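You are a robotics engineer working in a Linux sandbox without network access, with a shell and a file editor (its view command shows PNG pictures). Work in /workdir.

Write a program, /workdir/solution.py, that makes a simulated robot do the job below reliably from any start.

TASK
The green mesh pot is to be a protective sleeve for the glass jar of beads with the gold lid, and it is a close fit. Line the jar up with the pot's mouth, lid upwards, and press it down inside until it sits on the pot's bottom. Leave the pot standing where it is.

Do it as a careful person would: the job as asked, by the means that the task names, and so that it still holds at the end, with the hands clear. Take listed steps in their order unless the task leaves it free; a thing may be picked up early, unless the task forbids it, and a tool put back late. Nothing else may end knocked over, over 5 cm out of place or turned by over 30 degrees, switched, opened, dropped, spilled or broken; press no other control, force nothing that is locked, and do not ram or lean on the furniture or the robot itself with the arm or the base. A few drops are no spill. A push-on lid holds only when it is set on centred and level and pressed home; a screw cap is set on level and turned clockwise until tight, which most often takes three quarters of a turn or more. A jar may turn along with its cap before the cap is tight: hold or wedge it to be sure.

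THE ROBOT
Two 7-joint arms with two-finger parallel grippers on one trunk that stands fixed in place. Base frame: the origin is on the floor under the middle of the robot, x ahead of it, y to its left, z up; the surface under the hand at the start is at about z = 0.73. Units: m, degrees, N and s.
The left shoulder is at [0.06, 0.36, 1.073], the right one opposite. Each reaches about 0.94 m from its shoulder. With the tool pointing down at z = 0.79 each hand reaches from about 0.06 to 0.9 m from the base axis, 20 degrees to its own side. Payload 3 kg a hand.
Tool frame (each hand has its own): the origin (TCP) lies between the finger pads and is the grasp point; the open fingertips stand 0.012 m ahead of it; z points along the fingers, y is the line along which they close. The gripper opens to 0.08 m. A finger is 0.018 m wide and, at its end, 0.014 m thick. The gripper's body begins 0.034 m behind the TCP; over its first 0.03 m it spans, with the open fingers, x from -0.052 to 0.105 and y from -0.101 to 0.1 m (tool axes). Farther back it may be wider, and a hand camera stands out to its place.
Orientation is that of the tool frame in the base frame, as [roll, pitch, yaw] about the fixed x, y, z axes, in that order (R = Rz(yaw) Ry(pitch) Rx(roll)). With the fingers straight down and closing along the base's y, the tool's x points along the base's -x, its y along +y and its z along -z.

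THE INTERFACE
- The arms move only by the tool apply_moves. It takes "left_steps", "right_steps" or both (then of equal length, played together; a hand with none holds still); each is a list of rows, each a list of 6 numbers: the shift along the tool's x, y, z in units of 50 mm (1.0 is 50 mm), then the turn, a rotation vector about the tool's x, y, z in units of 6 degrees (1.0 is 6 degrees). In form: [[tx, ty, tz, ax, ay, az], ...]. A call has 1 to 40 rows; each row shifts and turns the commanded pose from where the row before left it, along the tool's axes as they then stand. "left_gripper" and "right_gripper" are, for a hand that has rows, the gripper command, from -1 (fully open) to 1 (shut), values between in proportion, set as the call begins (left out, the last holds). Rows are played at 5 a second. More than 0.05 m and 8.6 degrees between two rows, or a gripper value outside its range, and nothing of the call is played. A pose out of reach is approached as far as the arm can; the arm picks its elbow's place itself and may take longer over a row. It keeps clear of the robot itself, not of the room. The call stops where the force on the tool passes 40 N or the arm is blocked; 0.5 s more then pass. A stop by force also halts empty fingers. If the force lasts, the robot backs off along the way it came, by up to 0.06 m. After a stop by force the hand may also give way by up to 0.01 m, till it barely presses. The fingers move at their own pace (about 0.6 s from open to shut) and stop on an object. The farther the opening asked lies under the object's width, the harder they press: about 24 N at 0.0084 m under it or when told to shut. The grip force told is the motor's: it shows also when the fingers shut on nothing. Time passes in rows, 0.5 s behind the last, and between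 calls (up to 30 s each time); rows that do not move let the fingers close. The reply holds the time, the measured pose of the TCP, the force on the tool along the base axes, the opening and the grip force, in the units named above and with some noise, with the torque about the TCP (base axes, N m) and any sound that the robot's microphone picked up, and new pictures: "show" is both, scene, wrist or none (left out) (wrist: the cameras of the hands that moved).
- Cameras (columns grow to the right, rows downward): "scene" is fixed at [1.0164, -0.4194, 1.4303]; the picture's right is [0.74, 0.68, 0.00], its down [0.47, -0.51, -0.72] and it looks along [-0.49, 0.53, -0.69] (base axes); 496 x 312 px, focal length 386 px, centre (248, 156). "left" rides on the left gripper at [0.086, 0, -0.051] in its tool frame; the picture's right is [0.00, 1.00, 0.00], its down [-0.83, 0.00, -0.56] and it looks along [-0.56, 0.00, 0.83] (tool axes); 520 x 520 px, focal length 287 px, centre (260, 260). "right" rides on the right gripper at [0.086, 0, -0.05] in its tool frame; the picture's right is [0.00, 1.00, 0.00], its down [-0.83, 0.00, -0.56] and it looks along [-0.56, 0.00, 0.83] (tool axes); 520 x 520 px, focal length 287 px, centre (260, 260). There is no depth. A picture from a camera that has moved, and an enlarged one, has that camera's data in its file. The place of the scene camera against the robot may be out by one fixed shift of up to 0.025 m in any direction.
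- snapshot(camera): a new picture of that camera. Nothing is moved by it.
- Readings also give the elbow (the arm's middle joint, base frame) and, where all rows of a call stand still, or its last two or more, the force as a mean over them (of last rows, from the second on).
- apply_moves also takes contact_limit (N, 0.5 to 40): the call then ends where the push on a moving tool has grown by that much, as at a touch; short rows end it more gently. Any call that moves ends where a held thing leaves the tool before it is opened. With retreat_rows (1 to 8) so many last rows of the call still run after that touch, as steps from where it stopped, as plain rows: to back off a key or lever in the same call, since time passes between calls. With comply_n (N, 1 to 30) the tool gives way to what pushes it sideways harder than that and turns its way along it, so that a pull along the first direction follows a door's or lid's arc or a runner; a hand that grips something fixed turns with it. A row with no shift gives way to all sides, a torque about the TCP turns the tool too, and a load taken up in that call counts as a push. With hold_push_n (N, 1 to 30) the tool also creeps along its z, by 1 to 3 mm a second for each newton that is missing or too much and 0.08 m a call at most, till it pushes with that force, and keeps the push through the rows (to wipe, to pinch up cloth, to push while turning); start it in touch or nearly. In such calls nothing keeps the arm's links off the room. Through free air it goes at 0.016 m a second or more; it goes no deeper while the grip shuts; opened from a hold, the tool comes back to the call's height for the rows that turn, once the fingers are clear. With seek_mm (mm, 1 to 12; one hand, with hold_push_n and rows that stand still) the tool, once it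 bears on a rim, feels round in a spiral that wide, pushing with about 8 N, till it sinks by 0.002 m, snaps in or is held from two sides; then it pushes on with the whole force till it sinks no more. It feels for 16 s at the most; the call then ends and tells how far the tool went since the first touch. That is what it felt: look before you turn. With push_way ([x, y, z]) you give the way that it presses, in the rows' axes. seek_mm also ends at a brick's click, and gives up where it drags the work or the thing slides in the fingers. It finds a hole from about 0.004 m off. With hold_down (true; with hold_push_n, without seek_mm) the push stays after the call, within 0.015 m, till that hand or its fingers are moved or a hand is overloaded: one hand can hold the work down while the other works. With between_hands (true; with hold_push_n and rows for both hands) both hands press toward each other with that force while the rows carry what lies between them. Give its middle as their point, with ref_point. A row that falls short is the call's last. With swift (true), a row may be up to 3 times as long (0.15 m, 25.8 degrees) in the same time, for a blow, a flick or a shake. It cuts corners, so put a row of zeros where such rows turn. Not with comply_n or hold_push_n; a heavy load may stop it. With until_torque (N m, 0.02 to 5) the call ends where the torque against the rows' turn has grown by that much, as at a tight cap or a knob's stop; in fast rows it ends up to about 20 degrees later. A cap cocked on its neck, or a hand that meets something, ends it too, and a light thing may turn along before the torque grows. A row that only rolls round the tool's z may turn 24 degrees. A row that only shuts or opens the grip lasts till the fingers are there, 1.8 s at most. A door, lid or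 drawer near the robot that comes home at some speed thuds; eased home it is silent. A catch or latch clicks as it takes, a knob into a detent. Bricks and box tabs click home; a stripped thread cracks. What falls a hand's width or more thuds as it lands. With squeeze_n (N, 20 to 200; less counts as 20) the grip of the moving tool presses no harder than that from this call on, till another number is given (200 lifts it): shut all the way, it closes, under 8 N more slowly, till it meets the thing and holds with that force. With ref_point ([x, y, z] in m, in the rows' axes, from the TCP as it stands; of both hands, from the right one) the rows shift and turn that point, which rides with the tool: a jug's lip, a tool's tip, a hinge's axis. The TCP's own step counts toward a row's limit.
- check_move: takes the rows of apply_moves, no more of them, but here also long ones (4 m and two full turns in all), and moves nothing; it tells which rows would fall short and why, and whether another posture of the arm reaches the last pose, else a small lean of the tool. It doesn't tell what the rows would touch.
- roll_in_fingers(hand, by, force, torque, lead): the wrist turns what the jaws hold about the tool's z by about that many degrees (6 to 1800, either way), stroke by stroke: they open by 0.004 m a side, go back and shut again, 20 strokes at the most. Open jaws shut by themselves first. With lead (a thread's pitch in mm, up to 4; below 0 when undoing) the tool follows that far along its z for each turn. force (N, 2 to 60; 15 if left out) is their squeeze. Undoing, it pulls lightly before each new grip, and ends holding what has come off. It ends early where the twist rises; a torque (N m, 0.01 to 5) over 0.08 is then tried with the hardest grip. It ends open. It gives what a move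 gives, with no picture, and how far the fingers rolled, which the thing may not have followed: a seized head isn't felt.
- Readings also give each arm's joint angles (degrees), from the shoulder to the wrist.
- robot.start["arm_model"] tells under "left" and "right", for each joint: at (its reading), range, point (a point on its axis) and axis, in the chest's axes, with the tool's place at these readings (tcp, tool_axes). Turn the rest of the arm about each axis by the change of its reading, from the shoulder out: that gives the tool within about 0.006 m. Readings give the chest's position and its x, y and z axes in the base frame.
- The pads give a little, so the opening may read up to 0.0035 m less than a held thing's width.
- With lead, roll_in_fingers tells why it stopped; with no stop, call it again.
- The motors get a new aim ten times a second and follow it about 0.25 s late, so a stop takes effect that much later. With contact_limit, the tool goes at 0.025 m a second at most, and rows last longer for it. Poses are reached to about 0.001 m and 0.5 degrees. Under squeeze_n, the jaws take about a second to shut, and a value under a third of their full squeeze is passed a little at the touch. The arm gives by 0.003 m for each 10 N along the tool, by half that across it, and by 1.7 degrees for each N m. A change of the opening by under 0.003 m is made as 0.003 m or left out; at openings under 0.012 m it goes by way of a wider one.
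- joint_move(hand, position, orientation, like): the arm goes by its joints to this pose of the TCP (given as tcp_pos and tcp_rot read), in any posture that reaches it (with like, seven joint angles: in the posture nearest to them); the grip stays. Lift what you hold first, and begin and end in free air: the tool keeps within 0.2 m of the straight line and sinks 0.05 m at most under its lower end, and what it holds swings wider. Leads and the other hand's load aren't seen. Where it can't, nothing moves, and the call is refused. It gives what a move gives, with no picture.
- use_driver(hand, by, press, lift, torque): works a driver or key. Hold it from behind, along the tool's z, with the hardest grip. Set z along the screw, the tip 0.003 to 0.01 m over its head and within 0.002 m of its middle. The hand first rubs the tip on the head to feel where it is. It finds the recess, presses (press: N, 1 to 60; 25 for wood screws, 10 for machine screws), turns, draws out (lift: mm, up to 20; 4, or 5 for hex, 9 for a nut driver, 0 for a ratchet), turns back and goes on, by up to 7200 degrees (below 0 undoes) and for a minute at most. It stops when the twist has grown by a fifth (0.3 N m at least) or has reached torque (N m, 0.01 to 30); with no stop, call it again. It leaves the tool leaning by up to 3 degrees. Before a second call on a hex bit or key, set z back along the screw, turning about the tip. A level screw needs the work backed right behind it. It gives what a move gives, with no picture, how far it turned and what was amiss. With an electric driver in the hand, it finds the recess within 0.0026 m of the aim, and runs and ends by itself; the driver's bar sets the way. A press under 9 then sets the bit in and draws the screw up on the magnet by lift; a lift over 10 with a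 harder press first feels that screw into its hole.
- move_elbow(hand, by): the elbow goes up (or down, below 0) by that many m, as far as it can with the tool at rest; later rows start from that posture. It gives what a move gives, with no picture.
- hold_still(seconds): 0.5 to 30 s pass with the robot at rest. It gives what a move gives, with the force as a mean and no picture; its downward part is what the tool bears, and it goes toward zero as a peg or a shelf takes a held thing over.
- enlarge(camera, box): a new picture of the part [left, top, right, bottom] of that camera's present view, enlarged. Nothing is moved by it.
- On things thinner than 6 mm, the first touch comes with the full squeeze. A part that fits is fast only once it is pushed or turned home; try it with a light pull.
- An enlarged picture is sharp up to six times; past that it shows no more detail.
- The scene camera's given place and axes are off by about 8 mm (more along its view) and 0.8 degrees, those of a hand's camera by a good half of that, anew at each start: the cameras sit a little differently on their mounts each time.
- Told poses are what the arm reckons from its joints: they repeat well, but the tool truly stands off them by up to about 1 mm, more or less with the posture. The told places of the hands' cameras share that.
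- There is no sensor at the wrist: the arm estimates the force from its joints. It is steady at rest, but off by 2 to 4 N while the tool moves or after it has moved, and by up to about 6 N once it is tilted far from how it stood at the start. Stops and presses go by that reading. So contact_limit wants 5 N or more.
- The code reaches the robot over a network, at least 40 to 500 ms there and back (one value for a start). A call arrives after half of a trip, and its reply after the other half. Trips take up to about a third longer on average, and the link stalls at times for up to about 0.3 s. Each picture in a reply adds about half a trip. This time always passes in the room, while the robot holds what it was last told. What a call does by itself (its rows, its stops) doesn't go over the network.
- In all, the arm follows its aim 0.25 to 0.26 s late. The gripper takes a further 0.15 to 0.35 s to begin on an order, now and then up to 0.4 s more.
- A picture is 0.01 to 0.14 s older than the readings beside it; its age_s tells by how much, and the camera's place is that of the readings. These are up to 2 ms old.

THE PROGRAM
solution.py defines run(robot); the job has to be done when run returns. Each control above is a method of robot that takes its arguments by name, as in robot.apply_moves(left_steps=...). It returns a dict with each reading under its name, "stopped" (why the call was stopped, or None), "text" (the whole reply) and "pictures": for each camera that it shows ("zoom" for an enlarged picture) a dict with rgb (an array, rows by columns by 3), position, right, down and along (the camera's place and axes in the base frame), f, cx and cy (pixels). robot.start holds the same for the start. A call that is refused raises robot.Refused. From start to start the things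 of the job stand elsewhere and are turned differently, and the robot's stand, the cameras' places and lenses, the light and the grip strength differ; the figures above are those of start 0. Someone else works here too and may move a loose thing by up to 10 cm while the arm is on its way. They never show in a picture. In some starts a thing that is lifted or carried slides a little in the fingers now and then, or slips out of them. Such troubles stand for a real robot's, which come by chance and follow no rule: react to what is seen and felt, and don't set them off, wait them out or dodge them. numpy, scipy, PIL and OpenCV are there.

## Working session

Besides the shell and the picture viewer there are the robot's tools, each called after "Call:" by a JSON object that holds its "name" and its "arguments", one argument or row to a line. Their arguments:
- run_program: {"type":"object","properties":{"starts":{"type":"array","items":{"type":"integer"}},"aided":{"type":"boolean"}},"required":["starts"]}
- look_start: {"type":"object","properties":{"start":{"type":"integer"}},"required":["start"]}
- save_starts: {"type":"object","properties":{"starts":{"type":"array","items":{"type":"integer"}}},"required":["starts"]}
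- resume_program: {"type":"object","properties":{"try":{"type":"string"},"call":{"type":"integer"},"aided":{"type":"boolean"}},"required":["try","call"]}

Start 0 reads:
time_s: 0.0
left_tcp_pos: [0.5269, 0.2138, 1.042]
left_tcp_rot: [179.9, -0.1, 179.8]
left_wrist_force: [0.0, 0.0, 0.0]
left_torque: [0.0, 0.0, 0.0]
left_grip_width: 0.08
left_gripper_force: 0.1
left_joint angles: [12.3, -8.0, 5.0, 132.2, 0.7, 55.9, 16.6]
left_elbow: [0.0949, 0.345, 1.3969]
right_tcp_pos: [0.6357, -0.2686, 1.0932]
right_tcp_rot: [-180.0, 0.0, -180.0]
right_wrist_force: [0.0, 0.0, 0.0]
right_torque: [0.0, 0.0, 0.0]
right_grip_width: 0.08
right_gripper_force: 0.1
right_joint angles: [5.6, 5.2, 3.5, 108.7, -0.3, 66.1, 9.2]
right_elbow: [0.169, -0.3438, 1.3801]
chest position: [-0.0, 0.0002, 1.0729]
chest axes: [[1.0, 0.0, 0.0], [0.0, 1.0, 0.0], [0.0, 0.0, 1.0]]
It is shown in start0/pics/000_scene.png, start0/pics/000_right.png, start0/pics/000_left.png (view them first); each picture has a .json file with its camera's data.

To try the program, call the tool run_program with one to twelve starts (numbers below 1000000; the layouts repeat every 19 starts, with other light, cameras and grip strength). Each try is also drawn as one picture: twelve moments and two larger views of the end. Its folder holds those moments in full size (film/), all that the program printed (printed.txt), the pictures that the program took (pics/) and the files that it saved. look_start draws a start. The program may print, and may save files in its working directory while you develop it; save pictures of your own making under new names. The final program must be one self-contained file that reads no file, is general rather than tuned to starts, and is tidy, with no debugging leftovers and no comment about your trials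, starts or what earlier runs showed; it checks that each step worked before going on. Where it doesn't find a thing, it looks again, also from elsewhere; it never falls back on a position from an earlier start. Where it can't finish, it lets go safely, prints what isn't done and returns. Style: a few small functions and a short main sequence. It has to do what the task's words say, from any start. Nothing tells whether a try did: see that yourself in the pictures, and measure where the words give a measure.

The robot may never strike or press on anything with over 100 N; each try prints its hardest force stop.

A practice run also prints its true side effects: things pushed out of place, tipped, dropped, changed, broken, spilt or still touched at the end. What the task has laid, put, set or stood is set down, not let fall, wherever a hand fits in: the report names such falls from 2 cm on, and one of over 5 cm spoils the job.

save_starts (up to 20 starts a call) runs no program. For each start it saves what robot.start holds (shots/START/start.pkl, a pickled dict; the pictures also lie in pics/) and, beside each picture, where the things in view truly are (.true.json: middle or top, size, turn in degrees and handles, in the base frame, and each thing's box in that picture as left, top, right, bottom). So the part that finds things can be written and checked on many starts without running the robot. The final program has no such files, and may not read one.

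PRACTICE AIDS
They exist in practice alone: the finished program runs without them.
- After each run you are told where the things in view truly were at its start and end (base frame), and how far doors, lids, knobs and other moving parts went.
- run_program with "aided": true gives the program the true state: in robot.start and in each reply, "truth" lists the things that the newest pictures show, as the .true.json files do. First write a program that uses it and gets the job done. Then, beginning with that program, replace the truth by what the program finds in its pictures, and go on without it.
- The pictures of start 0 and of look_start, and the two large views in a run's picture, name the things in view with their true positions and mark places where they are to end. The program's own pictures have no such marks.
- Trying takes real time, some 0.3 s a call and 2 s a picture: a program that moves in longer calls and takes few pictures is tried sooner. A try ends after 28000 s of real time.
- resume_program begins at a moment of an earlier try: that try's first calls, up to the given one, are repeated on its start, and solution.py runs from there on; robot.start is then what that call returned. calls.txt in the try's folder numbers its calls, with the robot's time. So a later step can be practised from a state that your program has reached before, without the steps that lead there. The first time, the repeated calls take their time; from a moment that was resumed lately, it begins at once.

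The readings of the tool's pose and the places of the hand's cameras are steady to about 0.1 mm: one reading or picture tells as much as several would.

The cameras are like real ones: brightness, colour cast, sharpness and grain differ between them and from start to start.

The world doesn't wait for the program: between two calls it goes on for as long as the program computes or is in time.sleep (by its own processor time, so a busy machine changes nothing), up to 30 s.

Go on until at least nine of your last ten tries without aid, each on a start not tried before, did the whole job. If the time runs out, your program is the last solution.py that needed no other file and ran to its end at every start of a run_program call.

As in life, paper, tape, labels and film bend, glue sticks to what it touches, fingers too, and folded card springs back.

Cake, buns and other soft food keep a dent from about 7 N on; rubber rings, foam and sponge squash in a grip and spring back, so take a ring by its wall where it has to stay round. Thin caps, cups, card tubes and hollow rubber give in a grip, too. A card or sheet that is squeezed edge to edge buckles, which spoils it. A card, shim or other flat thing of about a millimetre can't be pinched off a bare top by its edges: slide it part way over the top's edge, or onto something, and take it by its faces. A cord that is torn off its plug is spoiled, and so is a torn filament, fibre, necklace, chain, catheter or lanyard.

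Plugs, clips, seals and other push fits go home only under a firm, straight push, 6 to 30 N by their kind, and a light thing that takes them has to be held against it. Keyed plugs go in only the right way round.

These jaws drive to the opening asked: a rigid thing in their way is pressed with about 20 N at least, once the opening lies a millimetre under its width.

```bash
cd /workdir; ls -laR . | head -50; cat start0/pics/*.json
```

```text
.:
total 16
drwxr-xr-x  4 agent agent 4096 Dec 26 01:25 .
drwxr-xr-x 22 root  root  4096 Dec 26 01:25 ..
drwxr-xr-x  2 agent agent 4096 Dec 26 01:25 pics
drwxr-xr-x  3 agent agent 4096 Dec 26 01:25 start0

./pics:
total 8
drwxr-xr-x 2 agent agent 4096 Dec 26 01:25 .
drwxr-xr-x 4 agent agent 4096 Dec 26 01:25 ..

./start0:
total 12
drwxr-xr-x 3 agent agent 4096 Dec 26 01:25 .
drwxr-xr-x 4 agent agent 4096 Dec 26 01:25 ..
drwxr-xr-x 2 agent agent 4096 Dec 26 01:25 pics

./start0/pics:
total 1024
drwxr-xr-x 2 agent agent   4096 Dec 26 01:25 .
drwxr-xr-x 3 agent agent   4096 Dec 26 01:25 ..
-rw-r--r-- 1 agent agent    195 Jan  1  1970 000_left.json
-rw-r--r-- 1 agent agent 388365 Jan  1  1970 000_left.png
-rw-r--r-- 1 agent agent    194 Jan  1  1970 000_right.json
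-rw-r--r-- 1 agent agent 366311 Jan  1  1970 000_right.png
-rw-r--r-- 1 agent agent    195 Jan  1  1970 000_scene.json
-rw-r--r-- 1 agent agent 267137 Jan  1  1970 000_scene.png
{"position": [0.4405, 0.2133, 1.0934], "right": [0.0029, 1.0, 0.0026], "down": [0.8281, -0.0039, 0.5605], "along": [0.5605, 0.0005, -0.8281], "f": 286.8, "cx": 260.0, "cy": 260.0, "age_s": 0.028}{"position": [0.5494, -0.2694, 1.1439], "right": [-0.0007, 1.0, 0.0007], "down": [0.8273, 0.0002, 0.5618], "along": [0.5618, 0.001, -0.8273], "f": 286.8, "cx": 260.0, "cy": 260.0, "age_s": 0.05}{"position": [1.0164, -0.4194, 1.4303], "right": [0.7356, 0.6774, 0.0], "down": [0.4708, -0.5113, -0.719], "along": [-0.487, 0.5289, -0.695], "f": 385.7, "cx": 248.0, "cy": 156.0, "age_s": 0.076}
```

View /workdir/start0/pics/000_scene.png

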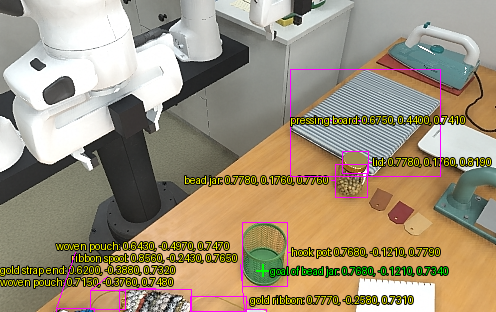

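View /workdir/start0/pics/000_right.png

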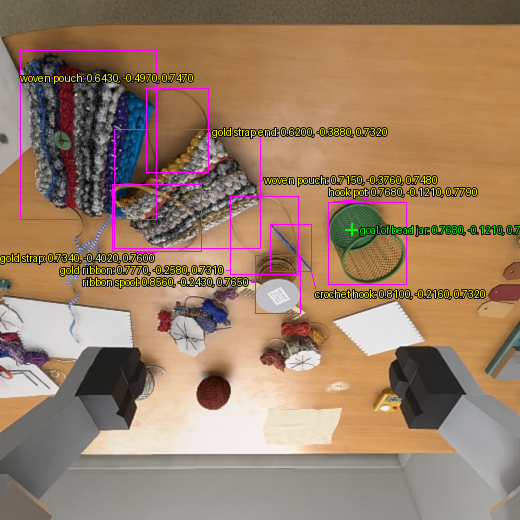

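View /workdir/start0/pics/000_left.png

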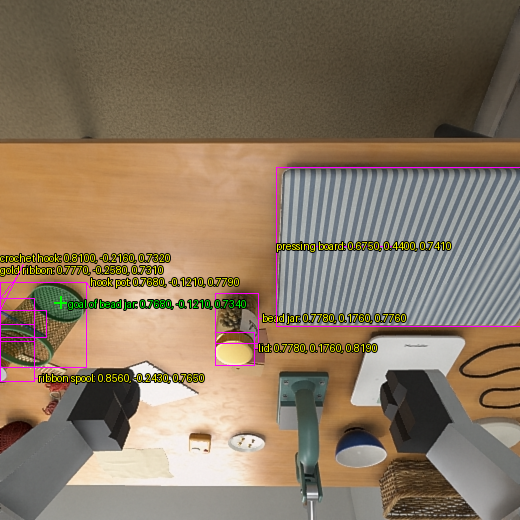

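Call:
{"name": "save_starts", "arguments": {
  "starts": [0,1,2,3,4,5,6,7,8,9,10,11,12,13,14,15,16,17,18]
}}

```text
shots/0: start.pkl, pics/000_scene.true.json, pics/000_right.true.json, pics/000_left.true.json
shots/1: start.pkl, pics/000_scene.true.json, pics/000_right.true.json, pics/000_left.true.json
shots/2: start.pkl, pics/000_scene.true.json, pics/000_right.true.json, pics/000_left.true.json
shots/3: start.pkl, pics/000_scene.true.json, pics/000_right.true.json, pics/000_left.true.json
shots/4: start.pkl, pics/000_scene.true.json, pics/000_right.true.json, pics/000_left.true.json
shots/5: start.pkl, pics/000_scene.true.json, pics/000_right.true.json, pics/000_left.true.json
shots/6: start.pkl, pics/000_scene.true.json, pics/000_right.true.json, pics/000_left.true.json
shots/7: start.pkl, pics/000_scene.true.json, pics/000_right.true.json, pics/000_left.true.json
shots/8: start.pkl, pics/000_scene.true.json, pics/000_right.true.json, pics/000_left.true.json
shots/9: start.pkl, pics/000_scene.true.json, pics/000_right.true.json, pics/000_left.true.json
shots/10: start.pkl, pics/000_scene.true.json, pics/000_right.true.json, pics/000_left.true.json
shots/11: start.pkl, pics/000_scene.true.json, pics/000_right.true.json, pics/000_left.true.json
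shots/12: start.pkl, pics/000_scene.true.json, pics/000_right.true.json, pics/000_left.true.json
shots/13: start.pkl, pics/000_scene.true.json, pics/000_right.true.json, pics/000_left.true.json
shots/14: start.pkl, pics/000_scene.true.json, pics/000_right.true.json, pics/000_left.true.json
shots/15: start.pkl, pics/000_scene.true.json, pics/000_right.true.json, pics/000_left.true.json
shots/16: start.pkl, pics/000_scene.true.json, pics/000_right.true.json, pics/000_left.true.json
shots/17: start.pkl, pics/000_scene.true.json, pics/000_right.true.json, pics/000_left.true.json
shots/18: start.pkl, pics/000_scene.true.json, pics/000_right.true.json, pics/000_left.true.json
```

```bash
cd /workdir; ls shots/0 shots/0/pics; cat shots/0/pics/000_scene.true.json; echo; python3 -c "
import pickle
s=pickle.load(open('shots/0/start.pkl','rb'))
for k,v in s.items():
    if k=='pictures':
        for c,p in v.items(): print(c,{a:(b if a!='rgb' else b.shape) for a,b in p.items()})
    else: print(k,repr(v))
"; nproc; free -g; python3 -c "import cv2,scipy,numpy;print(cv2.__version__,scipy.__version__,numpy.__version__)"; pip list 2>/dev/null
```

```text
shots/0:
pics
start.pkl

shots/0/pics:
000_left.json
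000_left.png
000_left.true.json
000_right.json
000_right.png
000_right.true.json
000_scene.json
000_scene.png
000_scene.true.json
{"time_s": 0.0, "things": [{"name": "bead jar", "centre": [0.778, 0.176, 0.776], "size": [0.064, 0.064, 0.093], "yaw": 168.0, "tilt": 0, "foot_top_z": [0.73, 0.823], "box": [335, 164, 367, 197]}, {"name": "hook pot", "centre": [0.768, -0.121, 0.779], "size": [0.08, 0.08, 0.098], "yaw": -142.0, "tilt": 0, "foot_top_z": [0.73, 0.828], "box": [242, 222, 287, 286]}, {"name": "lid", "centre": [0.778, 0.176, 0.819], "size": [0.054, 0.054, 0.015], "yaw": 168.0, "tilt": 0, "foot_top_z": [0.811, 0.826], "box": [342, 151, 368, 173]}, {"name": "woven pouch", "centre": [0.715, -0.376, 0.748], "corners": [[0.8, -0.422, 0.739], [0.724, -0.274, 0.74], [0.631, -0.343, 0.749], [0.716, -0.469, 0.753]], "top_z": 0.773, "box": [119, 289, 191, 312]}, {"name": "gold strap", "centre": [0.734, -0.402, 0.76], "corners": [[0.812, -0.405, 0.733], [0.762, -0.361, 0.756], [0.687, -0.431, 0.774], [0.705, -0.472, 0.762]], "top_z": 0.775}, {"name": "gold strap end", "centre": [0.62, -0.388, 0.732], "corners": [[0.693, -0.422, 0.731], [0.62, -0.339, 0.733], [0.58, -0.378, 0.731], [0.629, -0.418, 0.731]], "top_z": 0.749, "box": [90, 290, 125, 309]}, {"name": "gold ribbon", "centre": [0.777, -0.258, 0.731], "corners": [[0.864, -0.207, 0.732], [0.864, -0.207, 0.732], [0.722, -0.249, 0.731], [0.744, -0.314, 0.731]], "top_z": 0.736, "box": [190, 296, 246, 311]}, {"name": "ribbon spool", "centre": [0.856, -0.243, 0.765], "size": [0.069, 0.069, 0.07], "yaw": 32.0, "tilt": 0, "foot_top_z": [0.73, 0.8], "box": [244, 309, 266, 312]}, {"name": "pressing board", "centre": [0.675, 0.44, 0.741], "size": [0.4, 0.26, 0.022], "yaw": -90.0, "tilt": 0, "foot_top_z": [0.73, 0.752], "box": [290,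 69, 440, 176]}, {"name": "crochet hook", "centre": [0.81, -0.216, 0.732], "size": [0.075, 0.092, 0.005], "yaw": -90.0, "tilt": 0, "foot_top_z": [0.73, 0.735]}, {"name": "woven pouch", "centre": [0.643, -0.497, 0.747], "corners": [[0.747, -0.475, 0.738], [0.599, -0.404, 0.739], [0.56, -0.531, 0.748], [0.7, -0.576, 0.748]], "top_z": 0.771, "box": [56, 308, 94, 312]}]}
stopped None
text 'time_s: 0.0\nleft_tcp_pos: [0.5269, 0.2138, 1.042]\nleft_tcp_rot: [179.9, -0.1, 179.8]\nleft_wrist_force: [0.0, 0.0, 0.0]\nleft_torque: [0.0, 0.0, 0.0]\nleft_grip_width: 0.08\nleft_gripper_force: 0.1\nleft_joint angles: [12.3, -8.0, 5.0, 132.2, 0.7, 55.9, 16.6]\nleft_elbow: [0.0949, 0.345, 1.3969]\nright_tcp_pos: [0.6357, -0.2686, 1.0932]\nright_tcp_rot: [-180.0, 0.0, -180.0]\nright_wrist_force: [0.0, 0.0, 0.0]\nright_torque: [0.0, 0.0, 0.0]\nright_grip_width: 0.08\nright_gripper_force: 0.1\nright_joint angles: [5.6, 5.2, 3.5, 108.7, -0.3, 66.1, 9.2]\nright_elbow: [0.169, -0.3438, 1.3801]\nchest position: [-0.0, 0.0002, 1.0729]\nchest axes: [[1.0, 0.0, 0.0], [0.0, 1.0, 0.0], [0.0, 0.0, 1.0]]'
time_s 0.0
left_tcp_pos [0.5269, 0.2138, 1.042]
left_tcp_rot [179.9, -0.1, 179.8]
left_wrist_force [0.0, 0.0, 0.0]
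left_torque [0.0, 0.0, 0.0]
left_grip_width 0.08
left_gripper_force 0.1
left_joint angles [12.3, -8.0, 5.0, 132.2, 0.7, 55.9, 16.6]
left_elbow [0.0949, 0.345, 1.3969]
right_tcp_pos [0.6357, -0.2686, 1.0932]
right_tcp_rot [-180.0, 0.0, -180.0]
right_wrist_force [0.0, 0.0, 0.0]
right_torque [0.0, 0.0, 0.0]
right_grip_width 0.08
right_gripper_force 0.1
right_joint angles [5.6, 5.2, 3.5, 108.7, -0.3, 66.1, 9.2]
right_elbow [0.169, -0.3438, 1.3801]
chest position [-0.0, 0.0002, 1.0729]
chest axes [[1.0, 0.0, 0.0], [0.0, 1.0, 0.0], [0.0, 0.0, 1.0]]
scene {'position': array([ 1.0164, -0.4194,  1.4303]), 'right': array([0.7356, 0.6774, 0.    ]), 'down': array([ 0.4708, -0.5113, -0.719 ]), 'along': array([-0.487 ,  0.5289, -0.695 ]), 'f': 385.7, 'cx': 248.0, 'cy': 156.0, 'age_s': 0.076, 'rgb': (312, 496, 3)}
right {'position': array([ 0.5494, -0.2694,  1.1439]), 'right': array([-7.e-04,  1.e+00,  7.e-04]), 'down': array([8.273e-01, 2.000e-04, 5.618e-01]), 'along': array([ 0.5618,  0.001 , -0.8273]), 'f': 286.8, 'cx': 260.0, 'cy': 260.0, 'age_s': 0.05, 'rgb': (520, 520, 3)}
left {'position': array([0.4405, 0.2133, 1.0934]), 'right': array([0.0029, 1.    , 0.0026]), 'down': array([ 0.8281, -0.0039,  0.5605]), 'along': array([ 5.605e-01,  5.000e-04, -8.281e-01]), 'f': 286.8, 'cx': 260.0, 'cy': 260.0, 'age_s': 0.028, 'rgb': (520, 520, 3)}
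arm_model {'left': {'at': [12.35, -8.0, 4.96, 132.21, 0.71, 55.92, 16.64], 'range': [[-164.0, 164.0], [-99.0, 99.0], [-164.0, 164.0], [6.0, 174.0], [-164.0, 164.0], [-33.0, 179.0], [-209.0, 119.0]], 'point': [[0.06, 0.36, 0.0], [0.06, 0.36, 0.0], [0.0171, 0.3694, 0.3129], [0.095, 0.345, 0.3244], [0.443, 0.2387, 0.1765], [0.443, 0.2387, 0.1765], [0.527, 0.2135, 0.0692]], 'axis': [[0.0, 0.0, -1.0], [0.2139, 0.9769, 0.0], [0.1359, -0.0298, -0.9903], [0.2967, 0.9549, 0.012], [-0.7914, 0.2388, 0.5627], [0.2901, 0.957, 0.0018], [0.0021, -0.0025, 1.0]], 'slides': [False, False, False, False, False, False, False], 'tcp': [0.5268, 0.2137, -0.0308], 'tool_axes': [[-1.0, 0.004, 0.0022], [0.004, 1.0, 0.0025], [-0.0021, 0.0025, -1.0]]}, 'right': {'at': [5.63, 5.16, 3.49, 108.74, -0.29, 66.14, 9.23], 'range': [[-164.0, 164.0], [-99.0, 99.0], [-164.0, 164.0], [6.0, 174.0], [-164.0, 164.0], [-33.0, 179.0], [-209.0, 119.0]], 'point': [[0.06, -0.36, 0.0], [0.06, -0.36, 0.0], [0.0883, -0.3572, 0.3147], [0.1694, -0.3442, 0.3073], [0.549, -0.2829, 0.2272], [0.549, -0.2829, 0.2272], [0.6358, -0.2687, 0.1202]], 'axis': [[0.0, 0.0, 1.0], [-0.098, 0.9952, 0.0], [0.0894, 0.0088, 0.996], [-0.1582, 0.9874, 0.0055], [0.9025, 0.1468, -0.405], [-0.1602, 0.9871, 0.0009], [-0.0006, 0.0008, -1.0]], 'slides': [False, False, False, False, False, False, False], 'tcp': [0.6357, -0.2686, 0.0202], 'tool_axes': [[-1.0, 0.0001, 0.0006], [0.0001, 1.0, 0.0008], [-0.0006, 0.0008, -1.0]]}}
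2
               total        used        free      shared  buff/cache   available
Mem:               3           0           3           0           0           3
Swap:              0           0           0
4.12.0 1.16.1 2.3.5
```

```bash
cd /workdir; cat > tab.py <<'E'
import pickle,json,sys,numpy as np
from PIL import Image
for i in map(int,sys.argv[1:]):
    s=pickle.load(open(f'shots/{i}/start.pkl','rb'))
    T={}
    seen={}
    for c in ['scene','left','right']:
        for t in json.load(open(f'shots/{i}/pics/000_{c}.true.json'))['things']:
            T[t['name']]=t
            if 'box' in t: seen.setdefault(t['name'],[]).append(c[0])
    print(i,'L',s['left_tcp_pos'],s['left_tcp_rot'],'R',s['right_tcp_pos'],s['right_tcp_rot'],'cam',s['pictures']['scene']['position'],s['pictures']['left']['f'])
    for n in ['bead jar','lid','hook pot']:
        t=T.get(n)
        print('    ',n,t and (t['centre'],t['size'],t['foot_top_z'],seen.get(n)))
    print('     ',[ (n, t['centre']) for n,t in T.items() if n not in ['bead jar','lid','hook pot']])
E
python3 tab.py $(seq 0 18)
python3 - <<'E'
from PIL import Image
for k in range(5):
    ids=list(range(k*4,min(19,k*4+4)))
    im=Image.new('RGB',(520*3,520*len(ids)))
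    for r,i in enumerate(ids):
        for c,n in enumerate(['scene','right','left']):
            im.paste(Image.open(f'shots/{i}/pics/000_{n}.png'),(c*520,r*520))
    im.save(f'pics/sheet{k}.png')
E
```

```text
0 L [0.5269, 0.2138, 1.042] [179.9, -0.1, 179.8] R [0.6357, -0.2686, 1.0932] [-180.0, 0.0, -180.0] cam [ 1.0164 -0.4194  1.4303] 286.8
     bead jar ([0.778, 0.176, 0.776], [0.064, 0.064, 0.093], [0.73, 0.823], ['s', 'l'])
     lid ([0.778, 0.176, 0.819], [0.054, 0.054, 0.015], [0.811, 0.826], ['s', 'l'])
     hook pot ([0.768, -0.121, 0.779], [0.08, 0.08, 0.098], [0.73, 0.828], ['s', 'l', 'r'])
      [('woven pouch', [0.643, -0.497, 0.747]), ('gold strap', [0.734, -0.402, 0.76]), ('gold strap end', [0.62, -0.388, 0.732]), ('gold ribbon', [0.777, -0.258, 0.731]), ('ribbon spool', [0.856, -0.243, 0.765]), ('pressing board', [0.675, 0.44, 0.741]), ('crochet hook', [0.81, -0.216, 0.732])]
1 L [0.5852, 0.1751, 1.0725] [-180.0, 0.0, -180.0] R [0.6076, -0.3082, 1.0254] [-180.0, 0.0, 180.0] cam [ 0.9043 -0.1064  1.5157] 286.8
     bead jar ([0.548, -0.128, 0.776], [0.064, 0.064, 0.093], [0.73, 0.823], ['s', 'l', 'r'])
     lid ([0.548, -0.128, 0.819], [0.054, 0.054, 0.015], [0.811, 0.826], ['s', 'r'])
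     hook pot ([0.65, -0.026, 0.779], [0.08, 0.08, 0.098], [0.73, 0.828], ['s', 'l', 'r'])
      [('woven pouch', [0.593, -0.497, 0.747]), ('gold strap', [0.684, -0.402, 0.76]), ('gold strap end', [0.57, -0.388, 0.732]), ('gold ribbon', [0.727, -0.258, 0.731]), ('ribbon spool', [0.806, -0.243, 0.765]), ('crochet hook', [0.76, -0.217, 0.732]), ('rainbow yarn hank', [0.857, -0.334, 0.737]), ('weaving comb', [0.876, -0.248, 0.732]), ('leather tag', [0.805, 0.194, 0.731]), ('yarn strand', [0.884, -0.388, 0.736]), ('royal blue yarn hank', [0.893, -0.358, 0.738]), ('flowered ribbon end', [0.751, -0.568, 0.734])]
2 L [0.556, 0.2341, 1.0129] [-180.0, 0.0, 180.0] R [0.5465, -0.2492, 1.0955] [-180.0, 0.1, 180.0] cam [ 1.0699 -0.3312  1.4603] 286.8
     bead jar ([0.749, 0.053, 0.776], [0.064, 0.064, 0.093], [0.73, 0.823], ['s', 'l', 'r'])
     lid ([0.749, 0.053, 0.819], [0.054, 0.054, 0.015], [0.811, 0.826], ['s', 'l', 'r'])
     hook pot ([0.796, -0.071, 0.779], [0.08, 0.08, 0.098], [0.73, 0.828], ['s', 'l', 'r'])
      [('pressing board', [0.725, 0.44, 0.741]), ('gold strap end', [0.67, -0.388, 0.732]), ('woven pouch', [0.693, -0.497, 0.747]), ('gold strap', [0.784, -0.402, 0.76])]
3 L [0.5021, 0.2089, 1.0702] [180.0, 0.0, 180.0] R [0.6139, -0.3228, 1.0823] [180.0, 0.0, 179.8] cam [ 1.0702 -0.6088  1.3068] 286.8
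     bead jar ([0.901, 0.029, 0.776], [0.064, 0.064, 0.093], [0.73, 0.823], ['s', 'l', 'r'])
     lid None
     hook pot ([0.686, -0.092, 0.779], [0.08, 0.08, 0.098], [0.73, 0.828], ['s', 'l', 'r'])
      [('gold strap end', [0.67, -0.388, 0.732]), ('woven pouch', [0.693, -0.497, 0.747]), ('gold strap', [0.784, -0.402, 0.76]), ('gold ribbon', [0.827, -0.258, 0.731]), ('crochet hook', [0.86, -0.217, 0.732]), ('ribbon spool', [0.906, -0.243, 0.765])]
4 L [0.617, 0.2804, 1.109] [-180.0, 0.0, 180.0] R [0.594, -0.2693, 1.0565] [180.0, 0.0, 180.0] cam [0.8784 0.3348 1.5206] 286.8
     bead jar ([0.692, 0.177, 0.776], [0.064, 0.064, 0.093], [0.73, 0.823], ['s', 'l'])
     lid ([0.692, 0.177, 0.819], [0.054, 0.054, 0.015], [0.811, 0.826], ['s', 'l'])
     hook pot ([0.598, -0.082, 0.779], [0.08, 0.08, 0.098], [0.73, 0.828], ['s', 'l', 'r'])
      [('gold strap end', [0.62, -0.388, 0.732]), ('woven pouch', [0.643, -0.497, 0.747]), ('gold strap', [0.734, -0.402, 0.76]), ('gold ribbon', [0.777, -0.258, 0.731]), ('crochet hook', [0.81, -0.217, 0.732]), ('ribbon spool', [0.856, -0.243, 0.765]), ('pressing board', [0.675, 0.44, 0.741])]
5 L [0.5842, 0.3184, 1.0279] [-180.0, 0.0, 180.0] R [0.5396, -0.2383, 1.0991] [-180.0, -0.2, -179.8] cam [ 0.9198 -0.3967  1.4212] 286.8
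     bead jar ([0.557, 0.069, 0.776], [0.064, 0.064, 0.093], [0.73, 0.823], ['s', 'l', 'r'])
     lid ([0.557, 0.069, 0.819], [0.054, 0.054, 0.015], [0.811, 0.826], ['s', 'l', 'r'])
     hook pot ([0.764, -0.055, 0.779], [0.08, 0.08, 0.098], [0.73, 0.828], ['s', 'l', 'r'])
      [('pressing board', [0.625, 0.49, 0.741]), ('leather tag', [0.899, 0.236, 0.731]), ('gold strap end', [0.57, -0.338, 0.732]), ('woven pouch', [0.593, -0.447, 0.747]), ('gold strap', [0.684, -0.352, 0.76]), ('gold ribbon', [0.727, -0.208, 0.731]), ('ribbon spool', [0.806, -0.193, 0.765]), ('crochet hook', [0.76, -0.167, 0.732])]
6 L [0.59, 0.2953, 1.0034] [-180.0, 0.0, -180.0] R [0.537, -0.2302, 1.0534] [-180.0, 0.0, 180.0] cam [1.1022 0.0229 1.3882] 286.8
     bead jar ([0.69, 0.04, 0.776], [0.064, 0.064, 0.093], [0.73, 0.823], ['s', 'l', 'r'])
     lid ([0.69, 0.04, 0.819], [0.054, 0.054, 0.015], [0.811, 0.826], ['s', 'l', 'r'])
     hook pot ([0.637, -0.064, 0.779], [0.08, 0.08, 0.098], [0.73, 0.828], ['s', 'r'])
      [('pressing board', [0.625, 0.44, 0.741]), ('gold strap end', [0.57, -0.388, 0.732]), ('leather tag', [0.899, 0.186, 0.731]), ('woven pouch', [0.593, -0.497, 0.747]), ('gold strap', [0.684, -0.402, 0.76]), ('gold ribbon', [0.727, -0.258, 0.731]), ('crochet hook', [0.76, -0.217, 0.732]), ('ribbon spool', [0.806, -0.243, 0.765]), ('kitchen scale', [0.895, 0.49, 0.739])]
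7 L [0.5478, 0.2592, 1.0257] [180.0, 0.0, -180.0] R [0.5359, -0.2049, 1.0388] [-180.0, 0.0, 180.0] cam [0.8415 0.3552 1.4503] 286.8
     bead jar ([0.718, 0.098, 0.776], [0.064, 0.064, 0.093], [0.73, 0.823], ['s', 'l', 'r'])
     lid ([0.718, 0.098, 0.819], [0.054, 0.054, 0.015], [0.811, 0.826], ['s', 'l', 'r'])
     hook pot ([0.598, -0.057, 0.779], [0.08, 0.08, 0.098], [0.73, 0.828], ['s', 'l', 'r'])
      [('gold strap end', [0.62, -0.338, 0.732]), ('woven pouch', [0.643, -0.447, 0.747]), ('gold strap', [0.734, -0.352, 0.76]), ('pressing board', [0.675, 0.49, 0.741]), ('gold ribbon', [0.777, -0.208, 0.731]), ('crochet hook', [0.81, -0.167, 0.732]), ('leather tag', [0.855, 0.244, 0.731]), ('ribbon spool', [0.856, -0.193, 0.765])]
8 L [0.5513, 0.2903, 1.0881] [-179.9, 0.0, -179.9] R [0.542, -0.1204, 1.0869] [180.0, 0.0, -180.0] cam [ 1.2919 -0.5147  1.566 ] 286.8
     bead jar ([0.897, 0.155, 0.776], [0.064, 0.064, 0.093], [0.73, 0.823], ['s', 'l', 'r'])
     lid None
     hook pot ([0.646, 0.095, 0.779], [0.08, 0.08, 0.098], [0.73, 0.828], ['s', 'l', 'r'])
      [('gold strap end', [0.67, -0.338, 0.732]), ('pressing board', [0.725, 0.49, 0.741])]
9 L [0.6449, 0.228, 1.0938] [180.0, 0.0, -180.0] R [0.4834, -0.1921, 1.0925] [-180.0, 0.0, -179.9] cam [ 0.8471 -0.3993  1.4061] 286.8
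     bead jar ([0.587, -0.054, 0.776], [0.064, 0.064, 0.093], [0.73, 0.823], ['s', 'l', 'r'])
     lid ([0.587, -0.054, 0.819], [0.054, 0.054, 0.015], [0.811, 0.826], ['s', 'l', 'r'])
     hook pot ([0.704, -0.039, 0.779], [0.08, 0.08, 0.098], [0.73, 0.828], ['s', 'l', 'r'])
      [('leather tag', [0.899, 0.236, 0.731]), ('gold strap end', [0.57, -0.338, 0.732]), ('woven pouch', [0.593, -0.447, 0.747]), ('gold strap', [0.684, -0.352, 0.76]), ('gold ribbon', [0.727, -0.208, 0.731]), ('pressing board', [0.625, 0.49, 0.741])]
10 L [0.4952, 0.1893, 1.0977] [-179.9, 0.1, -180.0] R [0.5076, -0.2268, 1.1026] [-180.0, 0.1, 179.9] cam [ 1.0376 -0.5637  1.6606] 286.8
     bead jar ([0.565, 0.023, 0.776], [0.064, 0.064, 0.093], [0.73, 0.823], ['s', 'l', 'r'])
     lid ([0.565, 0.023, 0.819], [0.054, 0.054, 0.015], [0.811, 0.826], ['s', 'l', 'r'])
     hook pot ([0.718, 0.035, 0.779], [0.08, 0.08, 0.098], [0.73, 0.828], ['s', 'l', 'r'])
      [('gold strap end', [0.62, -0.338, 0.732]), ('woven pouch', [0.643, -0.447, 0.747]), ('gold strap', [0.734, -0.352, 0.76])]
11 L [0.5133, 0.1489, 1.0807] [180.0, 0.0, -180.0] R [0.5024, -0.2626, 1.0997] [-180.0, -0.1, 179.9] cam [ 1.2201 -0.5209  1.6364] 286.8
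     bead jar ([0.773, -0.073, 0.776], [0.064, 0.064, 0.093], [0.73, 0.823], ['s', 'l', 'r'])
     lid ([0.773, -0.073, 0.819], [0.054, 0.054, 0.015], [0.811, 0.826], ['s', 'l', 'r'])
     hook pot ([0.527, -0.028, 0.779], [0.08, 0.08, 0.098], [0.73, 0.828], ['s', 'l', 'r'])
      [('gold strap end', [0.57, -0.338, 0.732]), ('woven pouch', [0.593, -0.447, 0.747]), ('gold strap', [0.684, -0.352, 0.76]), ('gold ribbon', [0.727, -0.208, 0.731])]
12 L [0.5407, 0.2179, 1.0779] [-180.0, 0.0, 180.0] R [0.4946, -0.3425, 1.0145] [-179.8, 0.0, -179.8] cam [1.0232 0.3261 1.3346] 286.8
     bead jar ([0.722, -0.107, 0.776], [0.064, 0.064, 0.093], [0.73, 0.823], ['s', 'l', 'r'])
     lid ([0.722, -0.107, 0.819], [0.054, 0.054, 0.015], [0.811, 0.826], ['s', 'l', 'r'])
     hook pot ([0.589, -0.043, 0.779], [0.08, 0.08, 0.098], [0.73, 0.828], ['s', 'l', 'r'])
      [('gold strap end', [0.57, -0.388, 0.732]), ('woven pouch', [0.593, -0.497, 0.747]), ('gold strap', [0.684, -0.402, 0.76]), ('gold ribbon', [0.727, -0.258, 0.731]), ('dotted lining', [0.565, -0.628, 0.733]), ('crochet hook', [0.76, -0.217, 0.732]), ('pressing board', [0.625, 0.44, 0.741]), ('ribbon spool', [0.806, -0.243, 0.765]), ('leather tag', [0.805, 0.194, 0.731]), ('flowered ribbon end', [0.751, -0.568, 0.734])]
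13 L [0.6567, 0.16, 1.0781] [180.0, 0.0, 180.0] R [0.4842, -0.3269, 1.039] [-180.0, 0.0, 180.0] cam [ 1.1152 -0.0582  1.44  ] 286.8
     bead jar ([0.822, -0.004, 0.776], [0.064, 0.064, 0.093], [0.73, 0.823], ['s', 'l', 'r'])
     lid ([0.822, -0.004, 0.819], [0.054, 0.054, 0.015], [0.811, 0.826], ['s', 'l', 'r'])
     hook pot ([0.563, -0.183, 0.779], [0.08, 0.08, 0.098], [0.73, 0.828], ['s', 'r'])
      [('gold strap end', [0.62, -0.338, 0.732]), ('woven pouch', [0.715, -0.326, 0.748]), ('gold strap', [0.734, -0.352, 0.76]), ('leather tag', [0.907, 0.24, 0.731]), ('dotted lining', [0.615, -0.578, 0.733]), ('gold ribbon', [0.777, -0.208, 0.731])]
14 L [0.5383, 0.2486, 1.0179] [-180.0, 0.1, -179.9] R [0.5026, -0.2361, 1.0985] [180.0, 0.0, -180.0] cam [ 1.0464 -0.5472  1.3423] 286.8
     bead jar ([0.805, 0.145, 0.776], [0.064, 0.064, 0.093], [0.73, 0.823], ['s', 'l', 'r'])
     lid ([0.805, 0.145, 0.819], [0.054, 0.054, 0.015], [0.811, 0.826], ['s', 'l', 'r'])
     hook pot ([0.843, -0.101, 0.779], [0.08, 0.08, 0.098], [0.73, 0.828], ['s', 'l', 'r'])
      [('pressing board', [0.725, 0.44, 0.741]), ('gold strap end', [0.67, -0.388, 0.732])]
15 L [0.4624, 0.2756, 1.1077] [180.0, 0.0, -180.0] R [0.6151, -0.1706, 1.0093] [180.0, 0.0, 179.9] cam [0.9868 0.498  1.4076] 286.8
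     bead jar ([0.789, 0.144, 0.776], [0.064, 0.064, 0.093], [0.73, 0.823], ['s', 'l', 'r'])
     lid ([0.789, 0.144, 0.819], [0.054, 0.054, 0.015], [0.811, 0.826], ['s', 'l', 'r'])
     hook pot ([0.665, 0.151, 0.779], [0.08, 0.08, 0.098], [0.73, 0.828], ['s', 'l', 'r'])
      [('woven pouch', [0.643, -0.447, 0.747]), ('gold ribbon', [0.777, -0.208, 0.731]), ('gold strap end', [0.62, -0.338, 0.732]), ('gold strap', [0.734, -0.352, 0.76]), ('crochet hook', [0.81, -0.166, 0.732]), ('ribbon spool', [0.856, -0.193, 0.765]), ('weaving comb', [0.926, -0.198, 0.732]), ('rainbow yarn hank', [0.907, -0.283, 0.737]), ('royal blue yarn hank', [0.944, -0.308, 0.738])]
16 L [0.5133, 0.0889, 1.0018] [180.0, 0.0, 180.0] R [0.447, -0.2812, 1.0356] [179.7, -0.1, 179.8] cam [ 0.9751 -0.4665  1.2808] 286.8
     bead jar ([0.703, -0.042, 0.776], [0.064, 0.064, 0.093], [0.73, 0.823], ['s', 'l', 'r'])
     lid ([0.703, -0.042, 0.819], [0.054, 0.054, 0.015], [0.811, 0.826], ['s', 'l', 'r'])
     hook pot ([0.629, -0.195, 0.779], [0.08, 0.08, 0.098], [0.73, 0.828], ['s', 'l', 'r'])
      [('gold strap end', [0.67, -0.388, 0.732]), ('woven pouch', [0.765, -0.376, 0.748])]
17 L [0.6142, 0.295, 1.0706] [-180.0, 0.0, 180.0] R [0.4794, -0.2457, 1.0528] [180.0, 0.0, 180.0] cam [1.122  0.0911 1.5274] 286.8
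     bead jar ([0.836, 0.091, 0.776], [0.064, 0.064, 0.093], [0.73, 0.823], ['s', 'l', 'r'])
     lid ([0.836, 0.091, 0.819], [0.054, 0.054, 0.015], [0.811, 0.826], ['s', 'l', 'r'])
     hook pot ([0.669, -0.096, 0.779], [0.08, 0.08, 0.098], [0.73, 0.828], ['s', 'l', 'r'])
      [('pressing board', [0.725, 0.44, 0.741]), ('gold strap end', [0.67, -0.388, 0.732]), ('woven pouch', [0.693, -0.497, 0.747]), ('gold strap', [0.784, -0.402, 0.76])]
18 L [0.6526, 0.2087, 1.0926] [-180.0, 0.0, 180.0] R [0.4954, -0.3302, 1.075] [180.0, 0.0, -180.0] cam [ 0.8368 -0.5526  1.424 ] 286.8
     bead jar ([0.712, -0.004, 0.776], [0.064, 0.064, 0.093], [0.73, 0.823], ['s', 'l', 'r'])
     lid ([0.712, -0.004, 0.819], [0.054, 0.054, 0.015], [0.811, 0.826], ['s', 'l', 'r'])
     hook pot ([0.674, -0.135, 0.779], [0.08, 0.08, 0.098], [0.73, 0.828], ['s', 'l', 'r'])
      [('gold strap end', [0.67, -0.388, 0.732]), ('woven pouch', [0.765, -0.376, 0.748]), ('pressing board', [0.725, 0.44, 0.741]), ('gold strap', [0.784, -0.402, 0.76]), ('leather tag', [0.905, 0.194, 0.731])]
```

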